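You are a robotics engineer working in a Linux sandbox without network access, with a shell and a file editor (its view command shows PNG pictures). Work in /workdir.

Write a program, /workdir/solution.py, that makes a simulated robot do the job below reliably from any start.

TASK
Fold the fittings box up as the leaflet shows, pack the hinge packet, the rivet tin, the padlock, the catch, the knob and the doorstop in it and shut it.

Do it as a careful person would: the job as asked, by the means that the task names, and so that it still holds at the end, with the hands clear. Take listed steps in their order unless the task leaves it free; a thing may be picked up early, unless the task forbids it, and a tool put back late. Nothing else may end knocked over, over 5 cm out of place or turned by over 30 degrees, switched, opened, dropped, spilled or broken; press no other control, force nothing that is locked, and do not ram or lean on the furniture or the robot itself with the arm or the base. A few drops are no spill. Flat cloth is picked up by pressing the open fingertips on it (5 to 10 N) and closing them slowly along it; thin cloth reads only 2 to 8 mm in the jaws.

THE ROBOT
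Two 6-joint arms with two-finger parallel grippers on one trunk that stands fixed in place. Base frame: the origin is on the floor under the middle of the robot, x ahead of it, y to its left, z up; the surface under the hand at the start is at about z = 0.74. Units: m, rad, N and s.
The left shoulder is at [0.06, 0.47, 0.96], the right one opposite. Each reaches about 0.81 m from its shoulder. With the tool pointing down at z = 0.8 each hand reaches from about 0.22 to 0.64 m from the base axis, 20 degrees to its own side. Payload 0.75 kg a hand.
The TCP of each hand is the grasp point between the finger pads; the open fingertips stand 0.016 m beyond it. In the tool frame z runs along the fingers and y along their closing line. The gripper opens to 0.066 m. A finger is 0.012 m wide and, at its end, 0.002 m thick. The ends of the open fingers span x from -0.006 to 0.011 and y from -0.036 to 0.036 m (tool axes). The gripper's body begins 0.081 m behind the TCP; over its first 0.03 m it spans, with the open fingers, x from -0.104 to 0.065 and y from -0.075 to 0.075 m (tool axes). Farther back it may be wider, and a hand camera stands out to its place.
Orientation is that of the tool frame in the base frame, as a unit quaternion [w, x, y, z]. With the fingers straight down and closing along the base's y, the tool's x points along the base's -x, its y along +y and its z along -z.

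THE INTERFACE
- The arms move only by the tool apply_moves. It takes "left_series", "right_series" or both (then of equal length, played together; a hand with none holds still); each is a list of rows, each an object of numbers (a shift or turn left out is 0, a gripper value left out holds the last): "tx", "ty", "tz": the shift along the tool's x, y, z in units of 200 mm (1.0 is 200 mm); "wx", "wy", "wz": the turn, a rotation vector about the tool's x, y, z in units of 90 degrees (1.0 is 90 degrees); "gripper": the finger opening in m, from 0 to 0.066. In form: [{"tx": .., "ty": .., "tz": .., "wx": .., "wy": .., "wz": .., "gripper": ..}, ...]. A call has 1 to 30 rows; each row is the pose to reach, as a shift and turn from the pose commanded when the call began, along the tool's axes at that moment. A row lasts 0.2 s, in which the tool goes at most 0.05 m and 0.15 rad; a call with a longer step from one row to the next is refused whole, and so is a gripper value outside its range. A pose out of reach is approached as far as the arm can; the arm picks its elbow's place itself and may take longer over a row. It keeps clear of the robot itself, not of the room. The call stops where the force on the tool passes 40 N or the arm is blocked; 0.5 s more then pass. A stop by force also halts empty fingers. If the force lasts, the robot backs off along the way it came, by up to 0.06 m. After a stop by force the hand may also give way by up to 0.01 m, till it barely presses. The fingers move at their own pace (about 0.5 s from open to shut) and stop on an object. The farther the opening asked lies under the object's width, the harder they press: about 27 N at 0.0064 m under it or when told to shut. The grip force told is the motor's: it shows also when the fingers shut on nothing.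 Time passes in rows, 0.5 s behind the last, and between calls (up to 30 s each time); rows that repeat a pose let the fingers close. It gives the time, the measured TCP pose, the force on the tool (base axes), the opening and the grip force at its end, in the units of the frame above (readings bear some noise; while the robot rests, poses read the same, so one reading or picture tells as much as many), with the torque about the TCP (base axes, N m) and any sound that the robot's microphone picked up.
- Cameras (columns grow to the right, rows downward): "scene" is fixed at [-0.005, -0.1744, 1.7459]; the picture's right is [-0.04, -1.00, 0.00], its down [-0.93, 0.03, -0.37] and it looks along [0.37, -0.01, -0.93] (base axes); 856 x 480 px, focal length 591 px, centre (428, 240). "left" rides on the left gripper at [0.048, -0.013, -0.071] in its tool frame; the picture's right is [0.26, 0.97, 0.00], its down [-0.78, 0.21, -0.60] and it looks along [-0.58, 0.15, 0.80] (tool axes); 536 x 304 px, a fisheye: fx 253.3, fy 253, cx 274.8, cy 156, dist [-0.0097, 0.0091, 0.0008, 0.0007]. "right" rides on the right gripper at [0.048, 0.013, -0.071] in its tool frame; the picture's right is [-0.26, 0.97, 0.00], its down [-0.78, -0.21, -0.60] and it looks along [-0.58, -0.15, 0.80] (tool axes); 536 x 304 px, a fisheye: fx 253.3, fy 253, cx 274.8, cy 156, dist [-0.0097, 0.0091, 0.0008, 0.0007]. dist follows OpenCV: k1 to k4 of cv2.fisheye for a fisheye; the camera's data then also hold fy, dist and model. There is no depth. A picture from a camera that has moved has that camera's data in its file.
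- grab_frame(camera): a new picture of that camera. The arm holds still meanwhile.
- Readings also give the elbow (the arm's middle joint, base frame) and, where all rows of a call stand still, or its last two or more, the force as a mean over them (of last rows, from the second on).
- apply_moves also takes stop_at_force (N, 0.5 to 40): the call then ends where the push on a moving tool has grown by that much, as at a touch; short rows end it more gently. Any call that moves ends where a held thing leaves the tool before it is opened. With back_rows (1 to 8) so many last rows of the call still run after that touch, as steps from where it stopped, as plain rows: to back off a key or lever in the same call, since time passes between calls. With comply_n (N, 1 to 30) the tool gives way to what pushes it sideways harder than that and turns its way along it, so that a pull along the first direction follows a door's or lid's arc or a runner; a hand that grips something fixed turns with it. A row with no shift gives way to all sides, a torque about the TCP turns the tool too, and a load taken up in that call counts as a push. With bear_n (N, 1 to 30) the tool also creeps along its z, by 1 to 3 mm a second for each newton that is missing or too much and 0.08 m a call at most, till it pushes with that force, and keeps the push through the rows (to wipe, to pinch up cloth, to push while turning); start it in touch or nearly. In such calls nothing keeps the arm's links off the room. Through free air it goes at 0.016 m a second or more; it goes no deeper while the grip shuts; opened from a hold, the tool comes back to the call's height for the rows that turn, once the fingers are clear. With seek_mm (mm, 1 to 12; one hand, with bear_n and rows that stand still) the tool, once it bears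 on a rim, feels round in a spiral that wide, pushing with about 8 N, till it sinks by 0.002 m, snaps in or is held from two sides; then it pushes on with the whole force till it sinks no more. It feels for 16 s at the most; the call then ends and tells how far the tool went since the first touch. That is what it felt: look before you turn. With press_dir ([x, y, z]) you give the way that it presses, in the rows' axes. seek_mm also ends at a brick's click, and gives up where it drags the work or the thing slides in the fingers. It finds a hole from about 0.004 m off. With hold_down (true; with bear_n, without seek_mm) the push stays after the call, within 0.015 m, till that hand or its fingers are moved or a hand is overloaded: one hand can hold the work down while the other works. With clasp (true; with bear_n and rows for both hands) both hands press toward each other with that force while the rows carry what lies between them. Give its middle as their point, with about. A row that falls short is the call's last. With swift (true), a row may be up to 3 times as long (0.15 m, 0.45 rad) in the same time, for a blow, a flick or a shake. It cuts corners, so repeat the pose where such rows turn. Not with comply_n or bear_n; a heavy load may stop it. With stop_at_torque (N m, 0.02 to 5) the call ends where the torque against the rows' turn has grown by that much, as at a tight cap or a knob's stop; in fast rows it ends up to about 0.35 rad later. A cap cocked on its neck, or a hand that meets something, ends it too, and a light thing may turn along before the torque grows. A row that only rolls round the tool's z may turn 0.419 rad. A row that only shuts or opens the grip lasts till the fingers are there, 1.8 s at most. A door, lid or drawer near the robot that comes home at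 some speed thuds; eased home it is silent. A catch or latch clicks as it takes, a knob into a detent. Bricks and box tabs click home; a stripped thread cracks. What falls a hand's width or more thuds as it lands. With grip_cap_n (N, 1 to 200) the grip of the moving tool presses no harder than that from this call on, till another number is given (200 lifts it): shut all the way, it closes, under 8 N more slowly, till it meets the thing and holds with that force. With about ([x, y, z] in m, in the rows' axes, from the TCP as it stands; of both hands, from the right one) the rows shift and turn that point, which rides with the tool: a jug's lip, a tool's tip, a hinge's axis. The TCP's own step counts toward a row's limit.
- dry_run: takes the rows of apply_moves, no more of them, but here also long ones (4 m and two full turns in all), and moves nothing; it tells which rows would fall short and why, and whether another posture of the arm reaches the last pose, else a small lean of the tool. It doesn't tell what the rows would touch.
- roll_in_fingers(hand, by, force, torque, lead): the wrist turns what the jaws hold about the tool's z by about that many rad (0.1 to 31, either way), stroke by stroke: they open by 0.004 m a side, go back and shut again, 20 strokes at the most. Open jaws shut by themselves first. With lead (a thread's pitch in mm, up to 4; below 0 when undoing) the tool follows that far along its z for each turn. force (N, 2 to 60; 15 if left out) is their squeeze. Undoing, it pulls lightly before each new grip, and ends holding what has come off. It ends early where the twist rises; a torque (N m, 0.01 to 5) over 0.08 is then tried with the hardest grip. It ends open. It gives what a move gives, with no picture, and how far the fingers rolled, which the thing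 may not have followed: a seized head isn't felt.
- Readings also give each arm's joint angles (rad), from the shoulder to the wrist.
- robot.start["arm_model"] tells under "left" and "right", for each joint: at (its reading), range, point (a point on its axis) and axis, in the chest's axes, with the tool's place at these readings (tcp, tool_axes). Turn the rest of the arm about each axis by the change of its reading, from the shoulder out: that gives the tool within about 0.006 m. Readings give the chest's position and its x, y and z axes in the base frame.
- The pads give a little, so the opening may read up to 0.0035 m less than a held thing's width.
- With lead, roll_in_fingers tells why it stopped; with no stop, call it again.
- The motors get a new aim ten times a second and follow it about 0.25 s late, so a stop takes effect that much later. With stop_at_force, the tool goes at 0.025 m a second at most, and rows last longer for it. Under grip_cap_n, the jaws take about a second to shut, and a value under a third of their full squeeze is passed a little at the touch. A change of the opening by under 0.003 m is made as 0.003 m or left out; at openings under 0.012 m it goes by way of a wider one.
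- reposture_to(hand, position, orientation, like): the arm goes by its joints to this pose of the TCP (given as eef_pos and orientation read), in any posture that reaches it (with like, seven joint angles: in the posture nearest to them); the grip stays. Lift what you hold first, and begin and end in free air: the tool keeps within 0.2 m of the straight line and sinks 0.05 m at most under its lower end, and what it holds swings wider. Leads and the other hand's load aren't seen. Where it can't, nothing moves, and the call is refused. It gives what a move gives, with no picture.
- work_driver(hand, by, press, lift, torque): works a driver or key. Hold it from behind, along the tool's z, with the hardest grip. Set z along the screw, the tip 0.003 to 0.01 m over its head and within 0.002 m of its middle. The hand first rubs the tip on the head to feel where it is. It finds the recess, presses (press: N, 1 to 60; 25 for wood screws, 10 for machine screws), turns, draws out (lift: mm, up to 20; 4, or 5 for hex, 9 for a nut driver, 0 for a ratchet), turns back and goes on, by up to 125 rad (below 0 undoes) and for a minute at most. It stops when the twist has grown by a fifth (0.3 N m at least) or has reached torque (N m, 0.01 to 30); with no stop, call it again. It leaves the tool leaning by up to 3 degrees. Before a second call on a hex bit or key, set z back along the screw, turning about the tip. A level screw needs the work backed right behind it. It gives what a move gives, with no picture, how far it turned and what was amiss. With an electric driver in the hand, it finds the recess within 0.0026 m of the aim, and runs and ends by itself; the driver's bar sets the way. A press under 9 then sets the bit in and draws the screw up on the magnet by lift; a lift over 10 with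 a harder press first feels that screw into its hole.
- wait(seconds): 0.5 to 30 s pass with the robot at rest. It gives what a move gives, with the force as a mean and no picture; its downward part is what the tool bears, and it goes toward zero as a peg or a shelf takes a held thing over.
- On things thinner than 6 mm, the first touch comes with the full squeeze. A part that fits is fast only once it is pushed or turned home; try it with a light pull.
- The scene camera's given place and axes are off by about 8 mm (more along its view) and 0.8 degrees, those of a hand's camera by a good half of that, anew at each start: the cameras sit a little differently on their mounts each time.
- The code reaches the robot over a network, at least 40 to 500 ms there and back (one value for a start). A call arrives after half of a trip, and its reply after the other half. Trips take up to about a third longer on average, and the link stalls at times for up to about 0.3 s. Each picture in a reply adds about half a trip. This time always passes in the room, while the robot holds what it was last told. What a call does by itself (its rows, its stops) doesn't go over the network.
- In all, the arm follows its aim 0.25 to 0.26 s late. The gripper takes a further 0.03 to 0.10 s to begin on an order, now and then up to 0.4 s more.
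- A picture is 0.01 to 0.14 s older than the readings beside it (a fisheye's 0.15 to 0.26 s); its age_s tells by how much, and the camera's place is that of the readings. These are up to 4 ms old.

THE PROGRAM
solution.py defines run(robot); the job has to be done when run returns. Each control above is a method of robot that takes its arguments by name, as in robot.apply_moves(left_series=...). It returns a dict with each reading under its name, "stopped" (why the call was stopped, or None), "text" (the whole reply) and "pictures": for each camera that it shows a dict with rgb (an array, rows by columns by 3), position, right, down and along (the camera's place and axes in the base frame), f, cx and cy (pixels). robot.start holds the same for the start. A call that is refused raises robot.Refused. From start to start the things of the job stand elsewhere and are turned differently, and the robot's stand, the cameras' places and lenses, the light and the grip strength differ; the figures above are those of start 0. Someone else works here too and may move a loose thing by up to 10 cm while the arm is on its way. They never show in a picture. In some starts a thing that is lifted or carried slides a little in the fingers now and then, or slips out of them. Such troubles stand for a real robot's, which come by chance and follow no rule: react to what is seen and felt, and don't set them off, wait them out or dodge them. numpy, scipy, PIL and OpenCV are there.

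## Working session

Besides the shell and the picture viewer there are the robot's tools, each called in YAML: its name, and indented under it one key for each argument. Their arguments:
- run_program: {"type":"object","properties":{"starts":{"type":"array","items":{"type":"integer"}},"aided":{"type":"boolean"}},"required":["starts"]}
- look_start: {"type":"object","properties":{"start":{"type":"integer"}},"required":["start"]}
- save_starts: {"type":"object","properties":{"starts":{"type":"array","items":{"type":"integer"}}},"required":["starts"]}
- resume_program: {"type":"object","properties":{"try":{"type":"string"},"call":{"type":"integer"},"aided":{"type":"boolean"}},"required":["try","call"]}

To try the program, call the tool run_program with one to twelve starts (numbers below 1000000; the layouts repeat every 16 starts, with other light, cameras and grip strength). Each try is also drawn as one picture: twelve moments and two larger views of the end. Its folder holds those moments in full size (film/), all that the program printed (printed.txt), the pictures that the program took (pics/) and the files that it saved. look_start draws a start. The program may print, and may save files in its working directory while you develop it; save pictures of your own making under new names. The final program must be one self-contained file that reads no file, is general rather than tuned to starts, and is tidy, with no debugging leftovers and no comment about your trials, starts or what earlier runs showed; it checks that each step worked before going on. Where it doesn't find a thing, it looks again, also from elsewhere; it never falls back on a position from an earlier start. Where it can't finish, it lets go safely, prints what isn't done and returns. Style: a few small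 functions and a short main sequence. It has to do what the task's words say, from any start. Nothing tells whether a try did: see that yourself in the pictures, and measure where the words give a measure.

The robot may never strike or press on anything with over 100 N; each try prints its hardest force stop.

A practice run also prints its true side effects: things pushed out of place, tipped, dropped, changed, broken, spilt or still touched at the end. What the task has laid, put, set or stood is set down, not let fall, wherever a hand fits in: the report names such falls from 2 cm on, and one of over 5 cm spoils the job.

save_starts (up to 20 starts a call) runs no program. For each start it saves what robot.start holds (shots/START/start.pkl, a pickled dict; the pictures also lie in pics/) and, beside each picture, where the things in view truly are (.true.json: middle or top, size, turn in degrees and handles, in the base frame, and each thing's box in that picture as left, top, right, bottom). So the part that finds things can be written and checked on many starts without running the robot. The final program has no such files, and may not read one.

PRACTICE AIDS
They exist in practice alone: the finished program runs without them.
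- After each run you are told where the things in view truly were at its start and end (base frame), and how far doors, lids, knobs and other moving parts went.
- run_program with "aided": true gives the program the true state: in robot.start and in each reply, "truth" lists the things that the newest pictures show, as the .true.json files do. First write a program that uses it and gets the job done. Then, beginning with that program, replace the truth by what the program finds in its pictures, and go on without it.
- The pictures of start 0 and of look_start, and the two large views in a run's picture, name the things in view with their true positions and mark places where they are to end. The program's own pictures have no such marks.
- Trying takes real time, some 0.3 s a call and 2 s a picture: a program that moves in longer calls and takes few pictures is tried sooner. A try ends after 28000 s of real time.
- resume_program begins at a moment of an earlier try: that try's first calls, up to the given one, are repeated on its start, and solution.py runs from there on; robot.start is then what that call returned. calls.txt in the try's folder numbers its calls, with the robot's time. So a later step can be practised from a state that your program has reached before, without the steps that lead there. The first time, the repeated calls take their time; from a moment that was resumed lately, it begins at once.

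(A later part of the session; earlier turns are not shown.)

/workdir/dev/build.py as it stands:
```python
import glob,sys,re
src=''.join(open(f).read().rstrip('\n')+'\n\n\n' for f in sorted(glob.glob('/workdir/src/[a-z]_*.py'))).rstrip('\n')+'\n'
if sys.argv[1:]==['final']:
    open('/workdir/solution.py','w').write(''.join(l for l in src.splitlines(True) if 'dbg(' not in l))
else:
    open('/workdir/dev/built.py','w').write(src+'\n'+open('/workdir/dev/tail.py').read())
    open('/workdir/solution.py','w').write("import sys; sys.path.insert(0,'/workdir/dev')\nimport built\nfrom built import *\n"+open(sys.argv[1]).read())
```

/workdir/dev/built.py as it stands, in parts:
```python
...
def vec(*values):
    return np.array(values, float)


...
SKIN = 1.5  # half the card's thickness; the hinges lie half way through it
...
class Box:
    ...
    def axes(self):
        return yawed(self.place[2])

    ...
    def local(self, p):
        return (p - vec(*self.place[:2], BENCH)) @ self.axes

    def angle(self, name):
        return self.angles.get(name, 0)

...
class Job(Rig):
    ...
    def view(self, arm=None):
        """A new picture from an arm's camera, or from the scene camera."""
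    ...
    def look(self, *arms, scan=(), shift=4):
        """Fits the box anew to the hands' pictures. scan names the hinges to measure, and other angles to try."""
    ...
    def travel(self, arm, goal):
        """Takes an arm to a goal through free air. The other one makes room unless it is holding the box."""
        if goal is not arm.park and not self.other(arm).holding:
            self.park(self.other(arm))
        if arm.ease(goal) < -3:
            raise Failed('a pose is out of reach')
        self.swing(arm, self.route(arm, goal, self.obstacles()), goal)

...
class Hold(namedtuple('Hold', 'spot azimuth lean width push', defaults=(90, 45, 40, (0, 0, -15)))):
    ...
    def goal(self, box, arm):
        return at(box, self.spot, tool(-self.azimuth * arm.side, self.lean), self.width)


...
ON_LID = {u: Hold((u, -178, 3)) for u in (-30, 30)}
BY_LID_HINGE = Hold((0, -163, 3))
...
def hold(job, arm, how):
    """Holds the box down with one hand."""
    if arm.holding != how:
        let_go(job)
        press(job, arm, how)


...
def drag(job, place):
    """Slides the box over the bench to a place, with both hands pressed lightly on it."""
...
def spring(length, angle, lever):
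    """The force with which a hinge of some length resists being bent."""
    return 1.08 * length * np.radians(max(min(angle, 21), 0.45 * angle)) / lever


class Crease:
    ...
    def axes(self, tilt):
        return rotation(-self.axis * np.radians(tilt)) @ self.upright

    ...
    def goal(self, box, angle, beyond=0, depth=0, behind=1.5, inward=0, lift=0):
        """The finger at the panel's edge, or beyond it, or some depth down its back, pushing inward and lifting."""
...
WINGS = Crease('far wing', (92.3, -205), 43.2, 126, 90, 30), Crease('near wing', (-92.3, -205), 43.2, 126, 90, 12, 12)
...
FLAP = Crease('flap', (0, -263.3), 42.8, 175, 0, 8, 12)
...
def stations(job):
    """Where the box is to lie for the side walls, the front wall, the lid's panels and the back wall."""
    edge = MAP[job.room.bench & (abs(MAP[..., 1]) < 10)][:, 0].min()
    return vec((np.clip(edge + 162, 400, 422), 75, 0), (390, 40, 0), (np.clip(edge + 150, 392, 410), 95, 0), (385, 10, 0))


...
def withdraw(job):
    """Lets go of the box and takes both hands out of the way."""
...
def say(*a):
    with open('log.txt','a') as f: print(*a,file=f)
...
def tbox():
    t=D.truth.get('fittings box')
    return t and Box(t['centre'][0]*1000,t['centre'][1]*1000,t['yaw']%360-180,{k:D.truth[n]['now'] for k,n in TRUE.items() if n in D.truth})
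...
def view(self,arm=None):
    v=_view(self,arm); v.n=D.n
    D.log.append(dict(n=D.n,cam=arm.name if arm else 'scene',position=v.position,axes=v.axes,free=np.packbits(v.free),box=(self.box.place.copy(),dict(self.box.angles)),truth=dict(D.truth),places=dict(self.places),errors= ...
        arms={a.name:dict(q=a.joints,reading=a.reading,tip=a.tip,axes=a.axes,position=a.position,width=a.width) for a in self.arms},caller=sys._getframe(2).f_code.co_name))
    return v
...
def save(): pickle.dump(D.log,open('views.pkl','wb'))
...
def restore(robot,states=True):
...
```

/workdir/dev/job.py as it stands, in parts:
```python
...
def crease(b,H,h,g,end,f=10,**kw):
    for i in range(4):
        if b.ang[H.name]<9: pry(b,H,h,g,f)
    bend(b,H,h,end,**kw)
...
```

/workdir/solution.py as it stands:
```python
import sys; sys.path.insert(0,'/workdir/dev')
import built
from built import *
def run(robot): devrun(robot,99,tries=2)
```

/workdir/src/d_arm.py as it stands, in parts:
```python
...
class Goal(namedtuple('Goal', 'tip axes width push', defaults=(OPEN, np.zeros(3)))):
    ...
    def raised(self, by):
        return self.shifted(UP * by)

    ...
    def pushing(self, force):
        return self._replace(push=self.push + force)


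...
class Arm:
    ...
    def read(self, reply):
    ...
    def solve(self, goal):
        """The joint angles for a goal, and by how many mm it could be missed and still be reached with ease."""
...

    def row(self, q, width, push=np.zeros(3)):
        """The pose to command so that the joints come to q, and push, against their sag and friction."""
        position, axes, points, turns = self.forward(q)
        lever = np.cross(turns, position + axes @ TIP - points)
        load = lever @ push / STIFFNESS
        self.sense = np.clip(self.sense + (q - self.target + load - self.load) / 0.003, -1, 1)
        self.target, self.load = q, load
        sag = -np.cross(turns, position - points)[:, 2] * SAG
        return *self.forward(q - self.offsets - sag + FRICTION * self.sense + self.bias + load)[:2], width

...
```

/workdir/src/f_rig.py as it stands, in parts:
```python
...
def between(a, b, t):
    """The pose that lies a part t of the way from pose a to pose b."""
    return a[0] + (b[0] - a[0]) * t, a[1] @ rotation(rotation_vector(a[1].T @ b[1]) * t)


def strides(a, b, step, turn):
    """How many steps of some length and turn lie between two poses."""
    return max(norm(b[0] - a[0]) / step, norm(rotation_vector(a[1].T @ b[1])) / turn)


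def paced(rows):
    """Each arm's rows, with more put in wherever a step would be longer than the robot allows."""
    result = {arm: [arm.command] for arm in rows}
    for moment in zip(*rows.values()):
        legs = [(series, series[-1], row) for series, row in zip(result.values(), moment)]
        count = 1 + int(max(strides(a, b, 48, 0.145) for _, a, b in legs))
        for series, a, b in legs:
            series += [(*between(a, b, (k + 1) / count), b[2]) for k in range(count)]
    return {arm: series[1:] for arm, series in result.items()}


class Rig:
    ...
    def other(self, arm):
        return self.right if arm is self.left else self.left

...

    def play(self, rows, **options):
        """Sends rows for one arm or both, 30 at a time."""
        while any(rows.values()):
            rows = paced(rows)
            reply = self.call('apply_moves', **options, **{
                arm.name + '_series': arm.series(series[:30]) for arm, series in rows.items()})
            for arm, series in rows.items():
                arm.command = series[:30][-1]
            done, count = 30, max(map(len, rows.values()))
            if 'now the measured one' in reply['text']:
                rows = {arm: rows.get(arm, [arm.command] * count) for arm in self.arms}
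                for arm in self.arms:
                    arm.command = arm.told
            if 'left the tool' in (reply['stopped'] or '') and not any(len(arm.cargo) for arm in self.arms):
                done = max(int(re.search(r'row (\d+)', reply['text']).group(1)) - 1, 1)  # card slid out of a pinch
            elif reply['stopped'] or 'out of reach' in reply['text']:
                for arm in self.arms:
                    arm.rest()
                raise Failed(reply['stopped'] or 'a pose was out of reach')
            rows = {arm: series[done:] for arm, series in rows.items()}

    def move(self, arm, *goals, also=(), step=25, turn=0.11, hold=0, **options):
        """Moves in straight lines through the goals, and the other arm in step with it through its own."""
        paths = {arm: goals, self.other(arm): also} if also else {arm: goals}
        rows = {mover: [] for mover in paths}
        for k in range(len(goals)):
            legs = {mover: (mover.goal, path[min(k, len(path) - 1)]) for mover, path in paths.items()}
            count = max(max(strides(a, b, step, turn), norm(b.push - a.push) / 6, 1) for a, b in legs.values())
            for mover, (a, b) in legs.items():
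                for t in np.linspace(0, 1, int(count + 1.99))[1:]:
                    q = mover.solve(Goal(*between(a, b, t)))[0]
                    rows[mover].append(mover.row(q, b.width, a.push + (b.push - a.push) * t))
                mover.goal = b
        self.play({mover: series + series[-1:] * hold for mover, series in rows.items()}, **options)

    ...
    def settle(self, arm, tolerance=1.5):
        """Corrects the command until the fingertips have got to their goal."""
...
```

```bash
cd /workdir && grep -h TRIAL runs/06[3-8]*/log.txt | cut -c1-200 | head -120; grep -v route runs/070_start3/log.txt | cut -c1-170 | head -40
```

```text
TRIAL far side {'force': 10, 'tilt': 7, 'down': 5, 'rows': 1, 'lean': None, 'extra': 0.2, 'pre': 0} [ 5.3 -4.   1.1] [-1.6 -6.7  1.1] [ -5.5 -10.   16.7] angle 18.3 slip -0.6 [-2.  2.  1.]
TRIAL far side {'force': 6, 'tilt': 7, 'down': 5, 'rows': 1, 'lean': None, 'extra': 0.2, 'pre': 0} [ 4.9 -3.2  1.1] [-1.5 -4.5  0.9] [-5.9 -4.3 20.5] angle 26.0 slip -3.3 [0. 0. 0.]
TRIAL far side {'force': 10, 'tilt': 0, 'down': 5, 'rows': 1, 'lean': None, 'extra': 0.2, 'pre': 0} [ 3.  -2.5  3.2] [-4.5 -4.5  1.7] [-10.4  -4.3  19.2] angle 29.1 slip -9.1 [-1.  1.  1.]
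TRIAL far side {'force': 10, 'tilt': 7, 'down': 5, 'rows': 5, 'lean': None, 'extra': 0.2, 'pre': 0} [ 2.3 -2.3  0.8] [-6.6 -4.6  2.1] [-13.1  -4.2  18.5] angle 32.4 slip -10.1 [-1.  1.  1.]
TRIAL far side {'force': 10, 'tilt': 7, 'down': 5, 'rows': 1, 'lean': None, 'extra': 0, 'pre': 0} [2.7 0.7 0.9] [-5.3 -1.9  1. ] [-12.2  -3.4  15.7] angle 31.7 slip -12.4 [-1.  0.  0.]
TRIAL far side {'force': 10, 'tilt': 7, 'down': 5, 'rows': 1, 'lean': None, 'extra': 0.2, 'pre': 1} [ 3.7 -0.8  0.8] [-7.  -1.5  2.6] [-12.4  -1.1  15.4] angle 32.3 slip -13.1 [0. 0. 0.]
TRIAL far side {'force': 14, 'tilt': 7, 'down': 5, 'rows': 1, 'lean': None, 'extra': 0.2, 'pre': 0} [ 3.3 -2.4  1. ] [-6.6 -5.1  1. ] [-16.5  -4.6  19.4] angle 39.6 slip -14.8 [0. 1. 1.]
TRIAL far side {'force': 10, 'tilt': 7, 'down': 5, 'rows': 1, 'lean': 40, 'extra': 0.2, 'pre': 0} [-0.1  0.4  1.5] [-10.2  -1.8   1.2] [-28.1   3.9   9.3] angle 39.4 slip -25.1 [0. 0. 0.]
TRIAL near side {'force': 10, 'tilt': 7, 'down': 5, 'rows': 1, 'lean': None, 'extra': 0.2, 'pre': 0} [ 4.1  2.8 -1.3] [ 2.7  1.7 -1.1] [-1.5 -0.3 10.6] angle 14.0 slip -0.5 [ 0. -3.  0.]
TRIAL near side {'force': 6, 'tilt': 7, 'down': 5, 'rows': 1, 'lean': None, 'extra': 0.2, 'pre': 0} [ 4.5  2.4 -1.2] [-2.1  3.5 -0.8] [-27.    6.9  23.7] angle 0.0 slip 25.0 [1. 0. 0.]
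TRIAL near side {'force': 10, 'tilt': 0, 'down': 5, 'rows': 1, 'lean': None, 'extra': 0.2, 'pre': 0} [3.2 0.5 0.9] [-1.6  0.4 -0.5] [-3.7  0.1 13.6] angle 16.7 slip -2.2 [0. 0. 0.]
TRIAL near side {'force': 10, 'tilt': 20, 'down': 5, 'rows': 1, 'lean': None, 'extra': 0.2, 'pre': 0} [ 3.   1.  -0.9] [-1.7  1.6 -0.5] [-4.7  1.1 17.9] angle 23.0 slip -1.4 [1. 0. 0.]
TRIAL near side {'force': 10, 'tilt': 7, 'down': 5, 'rows': 5, 'lean': None, 'extra': 0.2, 'pre': 0} [ 6.7 -0.2 -1.2] [-2.  -0.9 -0.7] [-8.2 -2.1 18.7] angle 29.9 slip -5.9 [ 0. -1.  0.]
TRIAL near side {'force': 10, 'tilt': 7, 'down': 5, 'rows': 1, 'lean': None, 'extra': 0, 'pre': 0} [ 5.4  2.2 -1.3] [-1.4  0.6 -0.8] [-9.1  0.4 18.7] angle 35.0 slip -9.7 [ 0. -1.  0.]
TRIAL near side {'force': 6, 'tilt': 20, 'down': 5, 'rows': 1, 'lean': None, 'extra': 0, 'pre': 0} [ 2.5  0.9 -0.9] [ 2.7  0.1 -0.8] [-11.1   4.6  14.3] angle 33.8 slip -13.6 [1. 0. 0.]
TRIAL near side {'force': 10, 'tilt': 7, 'down': 5, 'rows': 1, 'lean': None, 'extra': 0.2, 'pre': 1} [ 3.4  2.4 -1.4] [-5.   0.8 -1. ] [-15.6   0.5  19.3] angle 41.8 slip -13.9 [0. 0. 0.]
TRIAL near side {'force': 14, 'tilt': 7, 'down': 5, 'rows': 1, 'lean': None, 'extra': 0.2, 'pre': 0} [ 3.6  3.2 -1.4] [-7.2  2.8 -0.2] [-38.2   5.5  26.1] angle 69.6 slip -21.7 [ 2. -1. -1.]
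TRIAL near side {'force': 10, 'tilt': 7, 'down': 5, 'rows': 1, 'lean': 0, 'extra': 0.2, 'pre': 0} [ 4.7  0.4 -1.5] [-16.5   4.4  -0.3] [-34.6  12.1  14.1] angle 73.7 slip -34.8 [0. 0. 0.]
TRIAL front {'force': 5.5, 'tilt': 7, 'down': 5, 'rows': 1, 'lean': None, 'extra': 0.2, 'pre': 0} [ 4.7 -1.7 -0.1] [ 3.3 -1.3 -0.3] [-7.4 -0.6 34.5] angle 9.7 slip -0.4 [0. 0. 0.]
TRIAL front {'force': 3.3000000000000003, 'tilt': 7, 'down': 5, 'rows': 1, 'lean': None, 'extra': 0.2, 'pre': 0} [ 4.  -0.  -0.1] [ 0.4  0.2 -0.1] [-7.5  0.4 36.9] angle 12.5 slip -0.7 [1. 0. 0.]
TRIAL front {'force': 5.5, 'tilt': 0, 'down': 5, 'rows': 1, 'lean': None, 'extra': 0.2, 'pre': 0} [ 4.3 -2.2  1.9] [ 0.3 -1.3  0.8] [-28.6  -6.9  35.5] angle -0.0 slip 32.6 [0. 0. 0.]
TRIAL front {'force': 5.5, 'tilt': 20, 'down': 5, 'rows': 1, 'lean': None, 'extra': 0.2, 'pre': 0} [ 4.9 -0.4  0.8] [5.  0.8 0.6] [-7.7 -0.4 35.2] angle 9.6 slip -0.3 [0. 0. 0.]
TRIAL front {'force': 5.5, 'tilt': 7, 'down': 5, 'rows': 5, 'lean': None, 'extra': 0.2, 'pre': 0} [ 6.9 -1.6  0. ] [ 6.2 -0.4 -0.4] [-26.6  -4.7  38.3] angle -0.0 slip 38.2 [0. 0. 0.]
TRIAL front {'force': 5.5, 'tilt': 7, 'down': 5, 'rows': 1, 'lean': None, 'extra': 0, 'pre': 0} [ 4.8 -2.7 -0.1] [ 5.  -1.9 -0.2] [-26.2  -8.7  36.1] angle 0.2 slip 35.9 [0. 0. 0.]
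TRIAL front {'force': 3.3000000000000003, 'tilt': 20, 'down': 5, 'rows': 1, 'lean': None, 'extra': 0, 'pre': 0} [ 5.8 -1.3  0.7] [ 5.8 -0.3  0.4] [-16.2  -3.5  39.4] angle 0.5 slip 37.6 [0. 0. 0.]
TRIAL front {'force': 5.5, 'tilt': 7, 'down': 5, 'rows': 1, 'lean': None, 'extra': 0.2, 'pre': 1} [ 5.7 -2.7 -0. ] [ 0.1 -1.6 -0.1] [-7.8 -0.9 35.9] angle 11.2 slip -0.8 [1. 0. 0.]
TRIAL front {'force': 7.700000000000001, 'tilt': 7, 'down': 5, 'rows': 1, 'lean': None, 'extra': 0.2, 'pre': 0} [ 5.3 -1.1  0. ] [ 3.8 -0.9 -0.2] [-9.  -1.4 35.9] angle 8.0 slip -1.0 [0. 0. 0.]
TRIAL front {'force': 5.5, 'tilt': 7, 'down': 5, 'rows': 1, 'lean': 0, 'extra': 0.2, 'pre': 0} [5.3 0.2 0.1] [ 0.6  1.3 -0.1] [-8.3  1.5 35.9] angle 9.8 slip -1.4 [0. 0. 0.]
TRIAL far side {'force': 10, 'tilt': 7, 'down': 5, 'rows': 1, 'lean': None, 'extra': 0.2, 'pre': 0} [ 5.6 -4.2 -0.6] [-2.6 -5.1  0. ] [-7.  -8.7 16.5] angle 18.7 slip 0.5 [-2.  2.  1.]
TRIAL far side {'force': 6, 'tilt': 7, 'down': 5, 'rows': 1, 'lean': None, 'extra': 0.2, 'pre': 0} [ 4.2 -3.2 -0.7] [-2.8 -4.  -0.1] [-5.5 -4.1 15.4] angle 21.0 slip -2.4 [-1.  0.  0.]
TRIAL far side {'force': 10, 'tilt': 0, 'down': 5, 'rows': 1, 'lean': None, 'extra': 0.2, 'pre': 0} [ 5.  -2.2  2.3] [-3.8 -2.8  1.2] [-9.3 -3.8 19.9] angle 27.2 slip -6.1 [0. 1. 0.]
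TRIAL far side {'force': 10, 'tilt': 7, 'down': 5, 'rows': 5, 'lean': None, 'extra': 0.2, 'pre': 0} [ 1.7 -0.5 -0.5] [-6.8 -2.8  0.1] [-12.2  -2.3  16.2] angle 28.3 slip -7.8 [-1.  1.  1.]
TRIAL far side {'force': 10, 'tilt': 7, 'down': 5, 'rows': 1, 'lean': None, 'extra': 0, 'pre': 0} [ 2.6 -0.3 -0.5] [-7.4 -5.3 -0.1] [-12.1  -5.6  13.5] angle 26.9 slip -9.4 [-1.  2.  1.]
TRIAL far side {'force': 10, 'tilt': 7, 'down': 5, 'rows': 1, 'lean': None, 'extra': 0.2, 'pre': 1} [ 3.4  1.5 -0.7] [-7.7  0.8  2.3] [-14.1   1.1  17.5] angle 33.0 slip -10.1 [0. 0. 0.]
TRIAL far side {'force': 14, 'tilt': 7, 'down': 5, 'rows': 1, 'lean': None, 'extra': 0.2, 'pre': 0} [ 2.9 -1.2 -0.6] [-7.1 -2.8 -0. ] [-17.3  -3.8  19.4] angle 37.7 slip -11.7 [0. 1. 1.]
TRIAL far side {'force': 10, 'tilt': 7, 'down': 5, 'rows': 1, 'lean': 40, 'extra': 0.2, 'pre': 0} [ 0.9 -1.6 -0.5] [-8.5 -3.2 -0. ] [-17.8  -3.4  11.6] angle 29.4 slip -13.4 [1. 0. 0.]
TRIAL near side {'force': 6, 'tilt': 7, 'down': 5, 'rows': 1, 'lean': None, 'extra': 0.2, 'pre': 0} [4.5 0.1 0.5] [0.  0.2 0.3] [-3.1  0.4 16.8] angle 19.7 slip -1.1 [0. 0. 0.]
TRIAL near side {'force': 10, 'tilt': 0, 'down': 5, 'rows': 1, 'lean': None, 'extra': 0.2, 'pre': 0} [3.6 0.3 2.3] [-2.5 -0.9 -0. ] [-6.1 -0.7 17. ] angle 22.0 slip -4.6 [ 1. -2.  0.]
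TRIAL near side {'force': 10, 'tilt': 20, 'down': 5, 'rows': 1, 'lean': None, 'extra': 0.2, 'pre': 0} [3.7 0.5 0.7] [-1.4  2.1  0.9] [-6.3  2.4 18.3] angle 26.6 slip -5.6 [1. 0. 0.]
TRIAL near side {'force': 10, 'tilt': 7, 'down': 5, 'rows': 5, 'lean': None, 'extra': 0.2, 'pre': 0} [ 4.9 -2.2  0.4] [-0.6 -2.4  0.3] [-7.8 -3.4 18.2] angle 30.6 slip -8.6 [ 0. -2.  0.]
TRIAL near side {'force': 10, 'tilt': 7, 'down': 5, 'rows': 1, 'lean': None, 'extra': 0, 'pre': 0} [4.8 1.1 0.1] [-2.4  0.3  0.2] [-10.3   0.3  18.8] angle 34.5 slip -10.7 [0. 1. 0.]
TRIAL near side {'force': 6, 'tilt': 20, 'down': 5, 'rows': 1, 'lean': None, 'extra': 0, 'pre': 0} [5.3 2.6 0.9] [2.5 2.1 0.9] [-11.4   6.   17.2] angle 35.5 slip -13.8 [0. 0. 0.]
TRIAL near side {'force': 10, 'tilt': 7, 'down': 5, 'rows': 1, 'lean': None, 'extra': 0.2, 'pre': 1} [4.6 0.7 0.4] [-4.9  1.   0.5] [-18.9  -0.4  21.3] angle 46.6 slip -16.9 [0. 0. 0.]
TRIAL near side {'force': 14, 'tilt': 7, 'down': 5, 'rows': 1, 'lean': None, 'extra': 0.2, 'pre': 0} [3.8 0.  0.2] [-6.5  1.3  0.2] [-37.8   4.5  28.1] angle 71.4 slip -21.8 [ 1. -1. -1.]
TRIAL near side {'force': 10, 'tilt': 7, 'down': 5, 'rows': 1, 'lean': 0, 'extra': 0.2, 'pre': 0} [3.3 0.1 0.1] [-27.3   6.7   0.6] [-34.   10.8  15.9] angle 73.0 slip -34.4 [0. 0. 0.]
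TRIAL front {'force': 5.5, 'tilt': 7, 'down': 5, 'rows': 1, 'lean': None, 'extra': 0.2, 'pre': 0} [ 5.2 -1.6 -1.3] [-1.1 -3.1 -1.1] [-25.6  -6.6  40.9] angle 0.4 slip 41.7 [0. 0. 0.]
TRIAL front {'force': 3.3000000000000003, 'tilt': 7, 'down': 5, 'rows': 1, 'lean': None, 'extra': 0.2, 'pre': 0} [ 4.2 -1.2 -1.3] [ 2.9 -1.  -1.1] [-19.1  -1.3  38. ] angle -0.0 slip 39.2 [0. 0. 0.]
TRIAL front {'force': 5.5, 'tilt': 0, 'down': 5, 'rows': 1, 'lean': None, 'extra': 0.2, 'pre': 0} [ 3.4 -4.1  0.7] [-1.  -2.6  0.1] [-29.   -7.4  37. ] angle 0.3 slip 33.9 [ 0. -1.  0.]
TRIAL front {'force': 5.5, 'tilt': 20, 'down': 5, 'rows': 1, 'lean': None, 'extra': 0.2, 'pre': 0} [ 3.8 -0.7 -0.8] [-1.5 -1.4 -0.6] [-10.2  -1.8  37.8] angle 13.9 slip -2.1 [0. 0. 0.]
TRIAL front {'force': 5.5, 'tilt': 7, 'down': 5, 'rows': 5, 'lean': None, 'extra': 0.2, 'pre': 0} [ 6.1 -2.5 -1.3] [ 0.6 -3.  -1. ] [-9.3 -1.8 36.7] angle 12.1 slip -0.7 [0. 0. 0.]
TRIAL front {'force': 5.5, 'tilt': 7, 'down': 5, 'rows': 1, 'lean': None, 'extra': 0, 'pre': 0} [ 6.5 -1.8 -1.4] [ 1.9 -1.1 -1. ] [-7.  -1.1 33.8] angle 11.4 slip 0.3 [1. 0. 0.]
TRIAL front {'force': 3.3000000000000003, 'tilt': 20, 'down': 5, 'rows': 1, 'lean': None, 'extra': 0, 'pre': 0} [ 3.6 -2.1 -0.9] [ 2.5 -1.5 -0.6] [-16.1  -3.5  39. ] angle -0.1 slip 38.3 [0. 0. 0.]
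TRIAL front {'force': 5.5, 'tilt': 7, 'down': 5, 'rows': 1, 'lean': None, 'extra': 0.2, 'pre': 1} [ 4.4  0.6 -1.4] [-1.3  0.4 -0.9] [-8.4  1.  35.4] angle 12.3 slip -0.8 [ 0.  0. -1.]
TRIAL front {'force': 7.700000000000001, 'tilt': 7, 'down': 5, 'rows': 1, 'lean': None, 'extra': 0.2, 'pre': 0} [ 3.7  0.7 -1.5] [-1.3  0.6 -1.2] [-35.   -9.3  39.2] angle 0.6 slip 40.1 [0. 0. 0.]
TRIAL front {'force': 5.5, 'tilt': 7, 'down': 5, 'rows': 1, 'lean': 0, 'extra': 0.2, 'pre': 0} [ 4.  -1.  -1.4] [-0.4 -1.  -1.2] [-7.6 -0.2 34.3] angle 9.9 slip -0.0 [0. 0. 0.]
TRIAL far side {'force': 10, 'tilt': 7, 'down': 5, 'rows': 1, 'lean': None, 'extra': 0.2, 'pre': 0} [ 4.9 -3.   1.2] [-4.3 -6.2  1.6] [-7.4 -7.6 17.5] angle 18.8 slip -0.3 [-2.  1.  1.]
TRIAL far side {'force': 6, 'tilt': 7, 'down': 5, 'rows': 1, 'lean': None, 'extra': 0.2, 'pre': 0} [2.9 1.5 1.3] [-3.3 -1.1  1.5] [-7.2 -2.2 17.4] angle 22.2 slip -3.4 [-1.  1.  0.]
TRIAL far side {'force': 10, 'tilt': 0, 'down': 5, 'rows': 1, 'lean': None, 'extra': 0.2, 'pre': 0} [3.4 0.9 3.5] [-3.9 -0.4  2.5] [-8.6 -2.1 18.5] angle 24.6 slip -6.6 [-1.  1.  1.]
TRIAL far side {'force': 10, 'tilt': 7, 'down': 5, 'rows': 5, 'lean': None, 'extra': 0.2, 'pre': 0} [ 3.9 -2.4  1.2] [-6.  -3.7  1.7] [-10.9  -3.9  17.2] angle 26.2 slip -6.8 [0. 0. 0.]
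TRIAL far side {'force': 10, 'tilt': 7, 'down': 5, 'rows': 1, 'lean': None, 'extra': 0, 'pre': 0} [2.9 0.6 1.2] [-5.8 -2.9  1.4] [-10.6  -4.2  15.1] angle 25.9 slip -8.8 [-1.  1.  1.]
TRIAL far side {'force': 10, 'tilt': 7, 'down': 5, 'rows': 1, 'lean': None, 'extra': 0.2, 'pre': 1} [ 3.5 -2.9  1.5] [-7.7 -5.1  4.1] [-12.8  -5.2  17.2] angle 29.5 slip -9.8 [0. 0. 0.]
TRIAL far side {'force': 14, 'tilt': 7, 'down': 5, 'rows': 1, 'lean': None, 'extra': 0.2, 'pre': 0} [ 5.2 -1.2  1.4] [-6.2 -2.2  1.7] [-13.9  -3.3  18.4] angle 32.5 slip -10.8 [0. 0. 1.]
TRIAL far side {'force': 10, 'tilt': 7, 'down': 5, 'rows': 1, 'lean': 40, 'extra': 0.2, 'pre': 0} [ 5.3 -1.9  1.7] [-6.6 -4.1  1.7] [-15.1  -4.2  14. ] angle 28.2 slip -12.2 [2. 0. 0.]
TRIAL near side {'force': 10, 'tilt': 7, 'down': 5, 'rows': 1, 'lean': None, 'extra': 0.2, 'pre': 0} [5.9 1.1 0.1] [ 1.1 -0.4  0.1] [-0.8 -0.9 13.3] angle 15.4 slip -0.5 [-1. -2.  0.]
TRIAL near side {'force': 6, 'tilt': 7, 'down': 5, 'rows': 1, 'lean': None, 'extra': 0.2, 'pre': 0} [ 4.2  1.8 -0. ] [1.4 0.6 0.2] [-25.8   7.7  22. ] angle 0.4 slip 21.7 [0. 0. 0.]
TRIAL near side {'force': 10, 'tilt': 0, 'down': 5, 'rows': 1, 'lean': None, 'extra': 0.2, 'pre': 0} [4.5 0.4 2.2] [-1.2 -1.   0.7] [-3.1 -1.2 14. ] angle 15.7 slip -2.2 [ 0. -1.  0.]
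TRIAL near side {'force': 10, 'tilt': 20, 'down': 5, 'rows': 1, 'lean': None, 'extra': 0.2, 'pre': 0} [4.9 1.5 0.7] [-0.9  2.3  0.7] [-3.7  2.3 17.7] angle 21.1 slip -1.7 [0. 0. 0.]
TRIAL near side {'force': 10, 'tilt': 7, 'down': 5, 'rows': 5, 'lean': None, 'extra': 0.2, 'pre': 0} [ 5.9  0.9 -0.1] [-1.7 -0.2  0.3] [-6.  -0.9 16.7] angle 23.7 slip -4.0 [ 0. -1.  0.]
TRIAL near side {'force': 10, 'tilt': 7, 'down': 5, 'rows': 1, 'lean': None, 'extra': 0, 'pre': 0} [7.4 1.4 0.1] [-2.8  1.1  0.4] [-7.   0.4 16.2] angle 26.0 slip -6.5 [1. 0. 0.]
TRIAL near side {'force': 6, 'tilt': 20, 'down': 5, 'rows': 1, 'lean': None, 'extra': 0, 'pre': 0} [5.6 2.6 0.6] [1.1 1.1 0.7] [-5.8  1.9 15.8] angle 26.5 slip -7.9 [0. 0. 0.]
TRIAL near side {'force': 10, 'tilt': 7, 'down': 5, 'rows': 1, 'lean': None, 'extra': 0.2, 'pre': 1} [ 6.   2.2 -0.1] [-1.9  0.7 -0.1] [-8.6  0.4 18.7] angle 32.3 slip -9.0 [0. 0. 0.]
TRIAL near side {'force': 14, 'tilt': 7, 'down': 5, 'rows': 1, 'lean': None, 'extra': 0.2, 'pre': 0} [ 4.7  1.3 -0. ] [-4.   1.5  0.2] [-37.1   4.4  26.5] angle 67.4 slip -21.9 [ 1. -1.  0.]
TRIAL near side {'force': 10, 'tilt': 7, 'down': 5, 'rows': 1, 'lean': 0, 'extra': 0.2, 'pre': 0} [ 5.3  2.2 -0.4] [-19.    4.8   0. ] [-33.3  11.9  16.1] angle 72.1 slip -33.4 [0. 0. 0.]
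TRIAL near side f10 t12 d(5, 3, 1) r1 x1 b0.5 [ 2.6  3.1 -0.1] [-0.6  3.   0.2] [-1.1  2.8  7.7] angle 8.6 slip 0.1 [ 0. -1.  0.]
TRIAL near side f10 t12 d(5, 5, 5) r1 x2 b0.5 [ 5.2  1.3 -0.2] [-0.3  0.3  0. ] [-1.3  0.2 10.3] angle 12.5 slip -0.7 [0. 0. 0.]
TRIAL near side f10 t7 d(5, 5, 5) r1 x2 b0.5 [ 5.5  2.9 -0.3] [-1.6  1.9 -0.2] [-2.7  1.8  8.6] angle 10.2 slip -0.3 [0. 0. 0.]
TRIAL near side f10 t12 d(5, 5, 0) r1 x2 b0.5 [5.5 1.7 0.1] [-2.8 -0.7  0.4] [-3.8 -0.6  9. ] angle 10.5 slip -0.4 [ 2. -2. -1.]
TRIAL near side f13 t12 d(5, 3, 1) r1 x1 b0.5 [4.7 2.3 0.1] [-3.3 -0.8  1.6] [-4.2 -1.  10. ] angle 12.0 slip -0.9 [ 3. -4. -1.]
TRIAL near side f10 t20 d(5, 5, 5) r1 x2 b0.5 [ 3.9 -0.3  0.4] [-0.7  0.1  0.3] [-1.3 -0.2  9.6] angle 11.3 slip -0.9 [0. 1. 0.]
TRIAL near side f10 t12 d(3, 3.5, 3.5) r1 x2 b0.5 [ 5.4  0.7 -0.1] [-1.4  1.1  0.1] [-2.3  1.  10.4] angle 11.9 slip -0.1 [1. 0. 0.]
TRIAL near side f13 t3 d(5, 5, 5) r1 x2 b0.5 [ 6.2  2.6 -0.2] [-1.6  1.6 -0.3] [-5.1  1.8  7.5] angle 8.9 slip -0.2 [ 4. -2. -1.]
TRIAL near side f13 t20 d(8, 8, 8) r1 x2 b0.5 [5.9 2.7 0.4] [0.4 1.8 0.4] [-0.   1.5  7.6] angle 8.4 slip -0.3 [-1.  0.  0.]
restored /workdir/runs/069_start3/log.txt 6
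==== step 6 call 373 t675 cpu0 18:15 the wings and the flap
377 t684 look l press 0.37 [394  44   3] [-1.  -1.2 -0.4] nbe=-12/-18
383 t694 look r press 0.48 [391  49   3] [-3.1  2.6 -0.5]
387 t699 state dragged [402  92   2] T=82 I=98 nbe=-18 l[  2 -28   5]e[0 8 1]w50 r[ -10 -191    3]e[-1  1 -1]w50
392 t702 look lr drag 0.45 [399  91   1] [-2.6  0.5 -0.6]
395 t711 look l press 0.48 [398  89   2] [-3.7 -1.6 -0.2]
405 t724 look r pry 0.51 [400  94   1] [-1.7  2.5 -1.1]
408 t730 state 23 [405  89   0] T=82 I=98 nbe=-18 fw=27 l[ -35 -183    9]e[-4 -1  3]w41 r[  94 -202   26]e[-5 -7  2]w66
410 t733 state pried [405  89   0] T=82 I=98 nbe=-18 fw=13 l[ -35 -183    9]e[-4 -1  2]w41 r[  58 -180   28]e[-36  15  -4]w66
413 t735 look r pry 0.48 [401  91   0] [-4.3  1.6  0.3] fw=12/13
418 t745 state bent [405  89   0] T=82 I=98 nbe=-18 fw=172 l[ -36 -182    8]e[-5 -1  2]w40 r[  45 -202   13]e[-3 -2 -2]w29
424 t752 look lr bend 0.38 [400  90   0] [-4.7  1.2  0. ] fw=97/99
428 t761 look l press 0.47 [404  88   0] [-0.5 -1.4 -0.3]
439 t775 look r pry 0.47 [402  94   0] [-3.3  2.6 -0.3]
442 t781 state 23 [404  94   0] T=82 I=98 nbe=-18 fw=99 l[  30 -183    8]e[0 5 2]w40 r[ -75 -209   33]e[29 -8  7]w66
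444 t784 state pried [404  94   0] T=82 I=98 nbe=-18 fw=99 l[  29 -183    8]e[0 5 2]w40 r[ -74 -209   37]e[25 -9  4]w66
447 t786 look r pry 0.46 [400  96   0] [-4.   2.1  0.2] nw=1/0
453 t791 look r pry 0.49 [401  97   0] [-3.3  2.7  0.2]
   force 455 left [ 20. -14.  19.] pry
456 t796 state 23 [405  95   0] T=82 I=98 nbe=-18 fw=99 l[  29 -183    8]e[1 6 2]w39 r[ -75 -209   31]e[ 29 -10   6]w66
458 t799 state pried [405  95   0] T=82 I=98 nbe=-18 fw=99 l[  29 -183    8]e[1 6 2]w39 r[ -76 -208   37]e[24 -9  4]w66
461 t801 look r pry 0.44 [402  96   0] [-3.1  1.4  0.1] nw=1/0
466 t805 look r pry 0.49 [402  97   0] [-3.5  2.3  0.2]
   force 468 left [ 19. -14.  21.] pry
469 t811 state 23 [405  95   0] T=82 I=98 nbe=-18 fw=98 l[  30 -182    8]e[1 6 2]w39 r[ -73 -206   33]e[30 -8  8]w66
471 t814 state pried [405  95   0] T=82 I=98 nbe=-18 fw=98 l[  30 -182    8]e[1 6 2]w39 r[ -73 -207   39]e[26 -8  5]w66
   force 473 left [-14.  16.  25.] pry
474 t815 look r pry 0.46 [402  97   0] [-3.3  2.2  0.2] nw=1/0
   force 475 left [-13.  15.  25.] travel
   force 476 left [-11.  15.  25.] pry
   force 477 left [-12.  14.  24.] settle
   force 478 left [-12.  13.  24.] settle
480 t820 look r pry 0.50 [402  97   0] [-2.7  2.4  0.3]
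483 t826 state 23 [406  95   0] T=82 I=98 nbe=-18 fw=98 l[  30 -183    8]e[2 6 2]w39 r[ -73 -206   35]e[30 -7  9]w66
485 t829 state pried [406  95   0] T=82 I=98 nbe=-18 fw=98 l[  30 -183    8]e[2 6 2]w39 r[ -73 -207   39]e[26 -8  6]w66
488 t830 look r pry 0.43 [403  97   0] [-3.3  2.2  0.4] nw=1/0
493 t835 look r pry 0.49 [403  97   0] [-3.1  2.5  0.4]
496 t840 state 23 [406  95   1] T=82 I=98 nbe=-18 fw=98 l[  27 -183    8]e[2 7 2]w39 r[ -77 -204   33]e[29 -7  8]w66
498 t843 state pried [406  95   1] T=82 I=98 nbe=-18 fw=98 l[  26 -183    8]e[2 7 2]w39 r[ -76 -206   37]e[26 -9  4]w66
```

```bash
cd /workdir && nproc && python3 - <<'E'
import re
p='src/d_arm.py'; s=open(p).read()
s=s.replace('''    def row(self, q, width, push=np.zeros(3)):
        """The pose to command so that the joints come to q, and push, against their sag and friction."""''','''    def row(self, q, width, push=np.zeros(3), steady=False):
        """The pose to command so that the joints come to q, and push, against their sag and friction."""''')
s=s.replace('''        self.sense = np.clip(self.sense + (q - self.target + load - self.load) / 0.003, -1, 1)
''','''        if not steady:
            self.sense = np.clip(self.sense + (q - self.target + load - self.load) / 0.003, -1, 1)
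''')
open(p,'w').write(s)
p='src/f_rig.py'; s=open(p).read()
s=s.replace('''def paced(rows):
    """Each arm's rows, with more put in wherever a step would be longer than the robot allows."""''','''def paced(rows, pace):
    """Each arm's rows, with more put in wherever a step would be longer than some pace."""''')
s=s.replace("strides(a, b, 48, 0.145)","strides(a, b, pace, 0.145)")
s=s.replace("def play(self, rows, **options):","def play(self, rows, pace=48, **options):").replace("rows = paced(rows)","rows = paced(rows, pace)")
s=s.replace("step=25, turn=0.11, hold=0, **options):","step=25, turn=0.11, hold=0, steady=False, **options):")
s=s.replace("mover.row(q, b.width, a.push + (b.push - a.push) * t))","mover.row(q, b.width, a.push + (b.push - a.push) * t, steady))")
open(p,'w').write(s)
E
cat > dev/m3.py <<'E'
def corner(arm,crease,box):
    c=vec(-4.5*np.clip(8*arm.axes[2,0],-1,1),crease.finger*arm.width/2,0); p=box.local(arm.tip+arm.axes@c)-crease.point
    return vec(p@crease.outward-crease.reach,p@crease.axis,p[2]+SKIN)
def trial(job,arm,crease,force=10,tilt=12,down=5,ease=None,steady=True,pace=48,top=12,brace=0.5,extra=2,fine=0):
    c=deepcopy(crease); c.scoop=tilt
    held=job.other(arm).goal; P=[]
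    def braced(a): return held.pushing(job.box.axes@c.outward*brace*force*np.cos(np.radians(a)))
    def note(): P.append(corner(arm,c,job.box))
    job.travel(arm,c.goal(job.box,0,beyond=5).raised(7)); job.settle(arm,1); job.look(arm); box=job.box; t0=tbox()
    job.move(arm,c.goal(box,0,beyond=4).raised(3),c.goal(box,0,beyond=4,lift=-down),step=2); note()
    job.move(arm,c.goal(box,0,inward=force,lift=-down),also=[braced(0)],step=2,steady=steady); note()
    if ease is not None: job.move(arm,c.goal(box,0,inward=force,lift=-ease),steady=steady); note()
    g=c.goal(box,top,behind=1,inward=force,lift=spring(c.length,top,c.reach)+extra)
    if fine:
        a=arm.command; b=arm.row(arm.solve(g)[0],g.width,g.push); arm.goal=g
        for t in np.linspace(0,1,fine+1)[1:]: job.play({arm:[(*between(a,b,t),g.width)]}); note()
    else:
        n=len(P); 
        b=arm.row(arm.solve(g)[0],g.width,g.push); arm.goal=g; job.play({arm:[b]},pace=pace); note()
    job.view(arm); t=tbox(); a=t.angle(c.name)
    say('TRIAL',c.name,f'f{force} t{tilt} d{down} e{ease} s{int(steady)} p{pace}',*[f'({p[0]:.1f},{p[2]:.1f})' for p in P],f'angle {a:.1f}',t.place-t0.place)
    job.move(arm,c.goal(box,top),c.goal(box,top,beyond=15),also=[held])
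def run(robot):
    job,k=restore(robot)
    try:
        drag(job,stations(job)[2])
        V=[dict(down=4.5,ease=1,steady=False),dict(steady=False),{},dict(fine=10),dict(pace=2),dict(pace=4),dict(tilt=7,pace=3),dict(force=7,pace=3),dict(force=7,down=3,tilt=7,pace=3)]
        for c,how in((WINGS[1],ON_LID[30]),(FLAP,BY_LID_HINGE)):
            hold(job,job.left,how)
            for v in V:
                try: trial(job,job.right,c,**v)
                except Failed as e: say('F',e); withdraw(job); hold(job,job.left,how)
    finally: save()
E
python3 dev/build.py dev/m3.py
```

```text
2
```

resume_program:
  try: "069_start3"
  call: 373
  aided: true

```text
start 3: the program ran to its end; ended at 933 s after 219 calls; force stops 0; side effects: order box lid is still touched; picture: runs/071_start3/film.png
truly, at the start (base frame, m): fittings box middle [0.431, 0.046, 0.741], turned 175.0 degrees; hinge packet middle [0.342, -0.304, 0.75], turned -164.0 degrees; fittings box inside top [0.431, 0.045, 0.743], turned 175.0 degrees; rivet tin middle [0.45, -0.361, 0.75], turned 37.0 degrees; padlock middle [0.686, -0.288, 0.748], turned 63.0 degrees; catch middle [0.304, 0.286, 0.748], turned -53.0 degrees; knob middle [0.542, 0.375, 0.752], turned 35.0 degrees; doorstop middle [0.468, 0.294, 0.751], turned -63.0 degrees; fittings box right front ear middle [0.318, 0.157, 0.741], turned to -0.0 degrees (shut 90.0, open 0.0); fittings box inner wall middle [0.445, 0.203, 0.741], turned to -0.0 degrees (shut 90.0, open 0.0); fittings box wall top middle [0.442, 0.174, 0.741], turned to -0.0 degrees (shut 90.0, open 0.0); fittings box front wall middle [0.44, 0.146, 0.741], turned to -0.0 degrees (shut 90.0, open 0.0); fittings box right lid wing middle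 [0.302, -0.14, 0.741], turned to 0.0 degrees (shut 90.0, open 0.0); fittings box lid middle [0.413, -0.147, 0.741], turned to 0.0 degrees (shut 90.0, open 0.0); fittings box right back ear middle [0.3, -0.041, 0.741], turned to 0.0 degrees (shut 90.0, open 0.0); fittings box right side middle [0.309, 0.058, 0.741], turned to 0.0 degrees (shut 90.0, open 0.0)
truly, at the end (base frame, m): fittings box middle [0.403, 0.104, 0.742], turned -173.0 degrees; hinge packet middle [0.559, -0.323, 0.75], turned -179.0 degrees; rivet tin middle [0.45, -0.361, 0.75], turned 37.0 degrees; padlock middle [0.686, -0.288, 0.748], turned 63.0 degrees; knob middle [0.542, 0.375, 0.752], turned 35.0 degrees; doorstop middle [0.445, 0.346, 0.751], turned -64.0 degrees; fittings box lid flap middle [0.436, -0.178, 0.742], turned to 0.2 degrees (shut 90.0, open 0.0); fittings box lid middle [0.426, -0.088, 0.741], turned to 0.1 degrees (shut 90.0, open 0.0); fittings box back wall middle [0.415, 0.005, 0.741], turned to -0.1 degrees (shut 90.0, open 0.0); fittings box left back ear middle [0.511, 0.017, 0.767], turned to -0.3 degrees (shut 90.0, open 0.0); fittings box right lid wing middle [0.316, -0.105, 0.742], turned to 0.3 degrees (shut 90.0, open 0.0); fittings box left lid wing middle [0.537, -0.079, 0.742], turned to 0.4 degrees (shut 90.0, open 0.0); fittings box right back ear middle [0.31, -0.005, 0.767], turned to -17.9 degrees (shut 90.0, open 0.0); fittings box right side middle [0.307, 0.093, 0.767], turned to 89.2 degrees (shut 90.0, open 0.0); fittings box left side middle [0.499, 0.116, 0.767], turned to 88.8 degrees (shut 90.0, open 0.0); fittings box inner wall middle [0.395, 0.171, 0.768], turned to 97.4 degrees (shut 90.0, open 0.0)
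truly, parts that move: fittings box right front ear turns from 90 (shut) to 0 (open) degrees: -0 at the start, -0 to -0 on the way, -0 at the end; fittings box inner wall turns from 90 (shut) to 0 (open) degrees: -0 at the start, -0 to 97.6 on the way, 97.4 at the end; fittings box wall top turns from 90 (shut) to 0 (open) degrees: -0 at the start, -0 to 81.5 on the way, 81.5 at the end; fittings box front wall turns from 90 (shut) to 0 (open) degrees: -0 at the start, -0 to 89.5 on the way, 89.5 at the end; fittings box right lid wing turns from 90 (shut) to 0 (open) degrees: 0 at the start, 0 to 12.1 on the way, 0.3 at the end; fittings box lid turns from 90 (shut) to 0 (open) degrees: 0 at the start, -0.1 to 0.1 on the way, 0.1 at the end; fittings box right back ear turns from 90 (shut) to 0 (open) degrees: 0 at the start, -18.1 to 0 on the way, -17.9 at the end; fittings box right side turns from 90 (shut) to 0 (open) degrees: 0 at the start, 0 to 89.4 on the way, 89.2 at the end
```

```bash
cd /workdir && grep -h "TRIAL\|^F\|force" runs/071_start3/log.txt | cut -c1-260
```

```text
TRIAL near wing f10 t12 d4.5 e1 s0 p48 (3.8,-0.5) (-0.2,-0.4) (-0.7,-0.3) (-1.2,7.1) angle 10.5 [-1.  2.  0.]
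TRIAL near wing f10 t12 d5 eNone s0 p48 (7.1,-0.5) (-0.7,-0.2) (-1.6,6.5) angle 9.9 [0. 1. 0.]
TRIAL near wing f10 t12 d5 eNone s1 p48 (4.7,-0.5) (2.2,-0.5) (-1.3,6.2) angle 9.5 [-1.  1.  0.]
TRIAL near wing f10 t12 d5 eNone s1 p48 (5.6,-0.6) (3.4,-0.5) (-0.3,-0.4) (-0.4,-0.4) (-0.8,-0.3) (-0.6,0.3) (-0.7,0.4) (-1.1,0.7) (-1.7,1.4) (-2.2,2.9) (-4.5,5.7) (-5.3,8.0) angle 11.9 [1. 1. 1.]
TRIAL near wing f10 t12 d5 eNone s1 p2 (4.6,-0.4) (3.3,-0.5) (-3.2,8.4) angle 12.1 [1. 2. 0.]
TRIAL near wing f10 t12 d5 eNone s1 p4 (5.6,-0.3) (3.4,-0.4) (-2.1,7.5) angle 11.0 [0. 0. 0.]
TRIAL near wing f10 t7 d5 eNone s1 p3 (5.7,-0.6) (1.3,-0.9) (-4.5,7.1) angle 10.4 [1. 1. 1.]
TRIAL near wing f7 t12 d5 eNone s1 p3 (4.7,-0.5) (2.8,-0.5) (-2.6,7.9) angle 11.2 [1. 1. 0.]
TRIAL near wing f7 t7 d3 eNone s1 p3 (5.1,-0.7) (-1.6,-0.5) (-3.1,8.0) angle 11.8 [0. 0. 0.]
TRIAL flap f10 t12 d4.5 e1 s0 p48 (6.8,-1.6) (-2.4,-1.1) (-3.6,-0.4) (-4.9,7.0) angle 11.5 [-2.  2.  1.]
TRIAL flap f10 t12 d5 eNone s0 p48 (6.6,-1.2) (-2.6,-1.1) (-4.2,9.2) angle 14.0 [-1.  1.  0.]
TRIAL flap f10 t12 d5 eNone s1 p48 (6.9,-1.6) (-0.1,-1.1) (-2.8,5.2) angle 9.5 [0. 0. 0.]
TRIAL flap f10 t12 d5 eNone s1 p48 (4.9,-1.4) (-2.7,-0.9) (-3.0,-0.9) (-3.0,-0.9) (-2.9,-0.8) (-2.9,-0.8) (-2.9,-0.6) (-2.9,-0.4) (-3.0,0.0) (-3.4,2.6) (-3.4,4.5) (-4.2,6.9) angle 10.6 [-1.  1.  1.]
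TRIAL flap f10 t12 d5 eNone s1 p2 (5.9,-1.3) (1.3,-1.1) (-3.6,6.7) angle 10.5 [-1.  0.  0.]
TRIAL flap f10 t12 d5 eNone s1 p4 (6.1,-1.4) (3.2,-1.2) (-3.5,7.0) angle 10.9 [-1.  1.  0.]
TRIAL flap f10 t7 d5 eNone s1 p3 (4.9,-1.8) (0.6,-1.2) (-2.6,5.2) angle 8.7 [0. 0. 0.]
TRIAL flap f7 t12 d5 eNone s1 p3 (4.9,-1.6) (4.4,-1.3) (-2.5,7.3) angle 11.2 [0. 0. 0.]
   force 589 left [-8. 12. 26.] trial
   force 590 left [-7. 12. 27.] run
TRIAL flap f7 t7 d3 eNone s1 p3 (3.7,-1.4) (0.1,-1.4) (-2.7,6.2) angle 9.7 [0. 0. 0.]
```

```bash
cd /workdir && cat > dev/m3.py <<'E'
def corner(arm,crease,box):
    c=vec(-4.5*np.clip(8*arm.axes[2,0],-1,1),crease.finger*arm.width/2,0); p=box.local(arm.tip+arm.axes@c)-crease.point
    return vec(p@crease.outward-crease.reach,p@crease.axis,p[2]+SKIN)
def trial(job,arm,crease,force=10,tilt=12,down=5,steady=True,pace=48,A=((12,),(23,)),brace=0.5,extra=2,hold=0):
    c=deepcopy(crease); c.scoop=tilt
    held=job.other(arm).goal; P=[]
    def braced(a): return held.pushing(job.box.axes@c.outward*brace*force*np.cos(np.radians(a)))
    def note(look=True):
        p=corner(arm,c,job.box)
        if look: job.view(arm)
        P.append(f'({p[0]:.1f},{p[1]:.0f},{p[2]:.1f})'+(f'{tbox().angle(c.name):.0f}' if look else '')); return tbox().angle(c.name)
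    job.travel(arm,c.goal(job.box,0,beyond=5).raised(7)); job.settle(arm,1); job.look(arm); box=job.box; t0=tbox()
    job.move(arm,c.goal(box,0,beyond=4).raised(3),c.goal(box,0,beyond=4,lift=-down),step=2); note(0)
    job.move(arm,c.goal(box,0,inward=force,lift=-down),also=[braced(0)],step=2,steady=steady); note(0)
    for B in A:
        job.move(arm,*(c.goal(box,a,behind=1,inward=force,lift=spring(c.length,a,c.reach)+extra) for a in B),also=[braced(a) for a in B],step=30,pace=pace,hold=hold)
        if note()<B[-1]/3: break
    job.move(arm,c.goal(box,B[-1]),c.goal(box,B[-1],beyond=15),also=[held]); r=note()
    say('TRIAL',c.name,f'f{force} t{tilt} d{down} s{int(steady)} p{pace} x{extra}',A,*P,tbox().place-t0.place)
    return r
def run(robot):
    job,k=restore(robot)
    try:
        drag(job,stations(job)[2])
        fine=[(a,) for a in range(9,40,3)]
        V=[dict(A=[(12,23)],steady=False,hold=6),dict(A=[(12,23)],steady=False,hold=0),dict(A=fine),dict(A=fine,extra=0),dict(A=fine,tilt=7,extra=0)]
        for c,how in((WINGS[1],ON_LID[30]),(FLAP,BY_LID_HINGE)):
            hold(job,job.left,how)
            for v in V:
                try:
                    if trial(job,job.right,c,**v)>4: break
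                except Failed as e: say('F',e); withdraw(job); hold(job,job.left,how)
    finally: save()
E
python3 dev/build.py dev/m3.py
```

```text
(no output)
```

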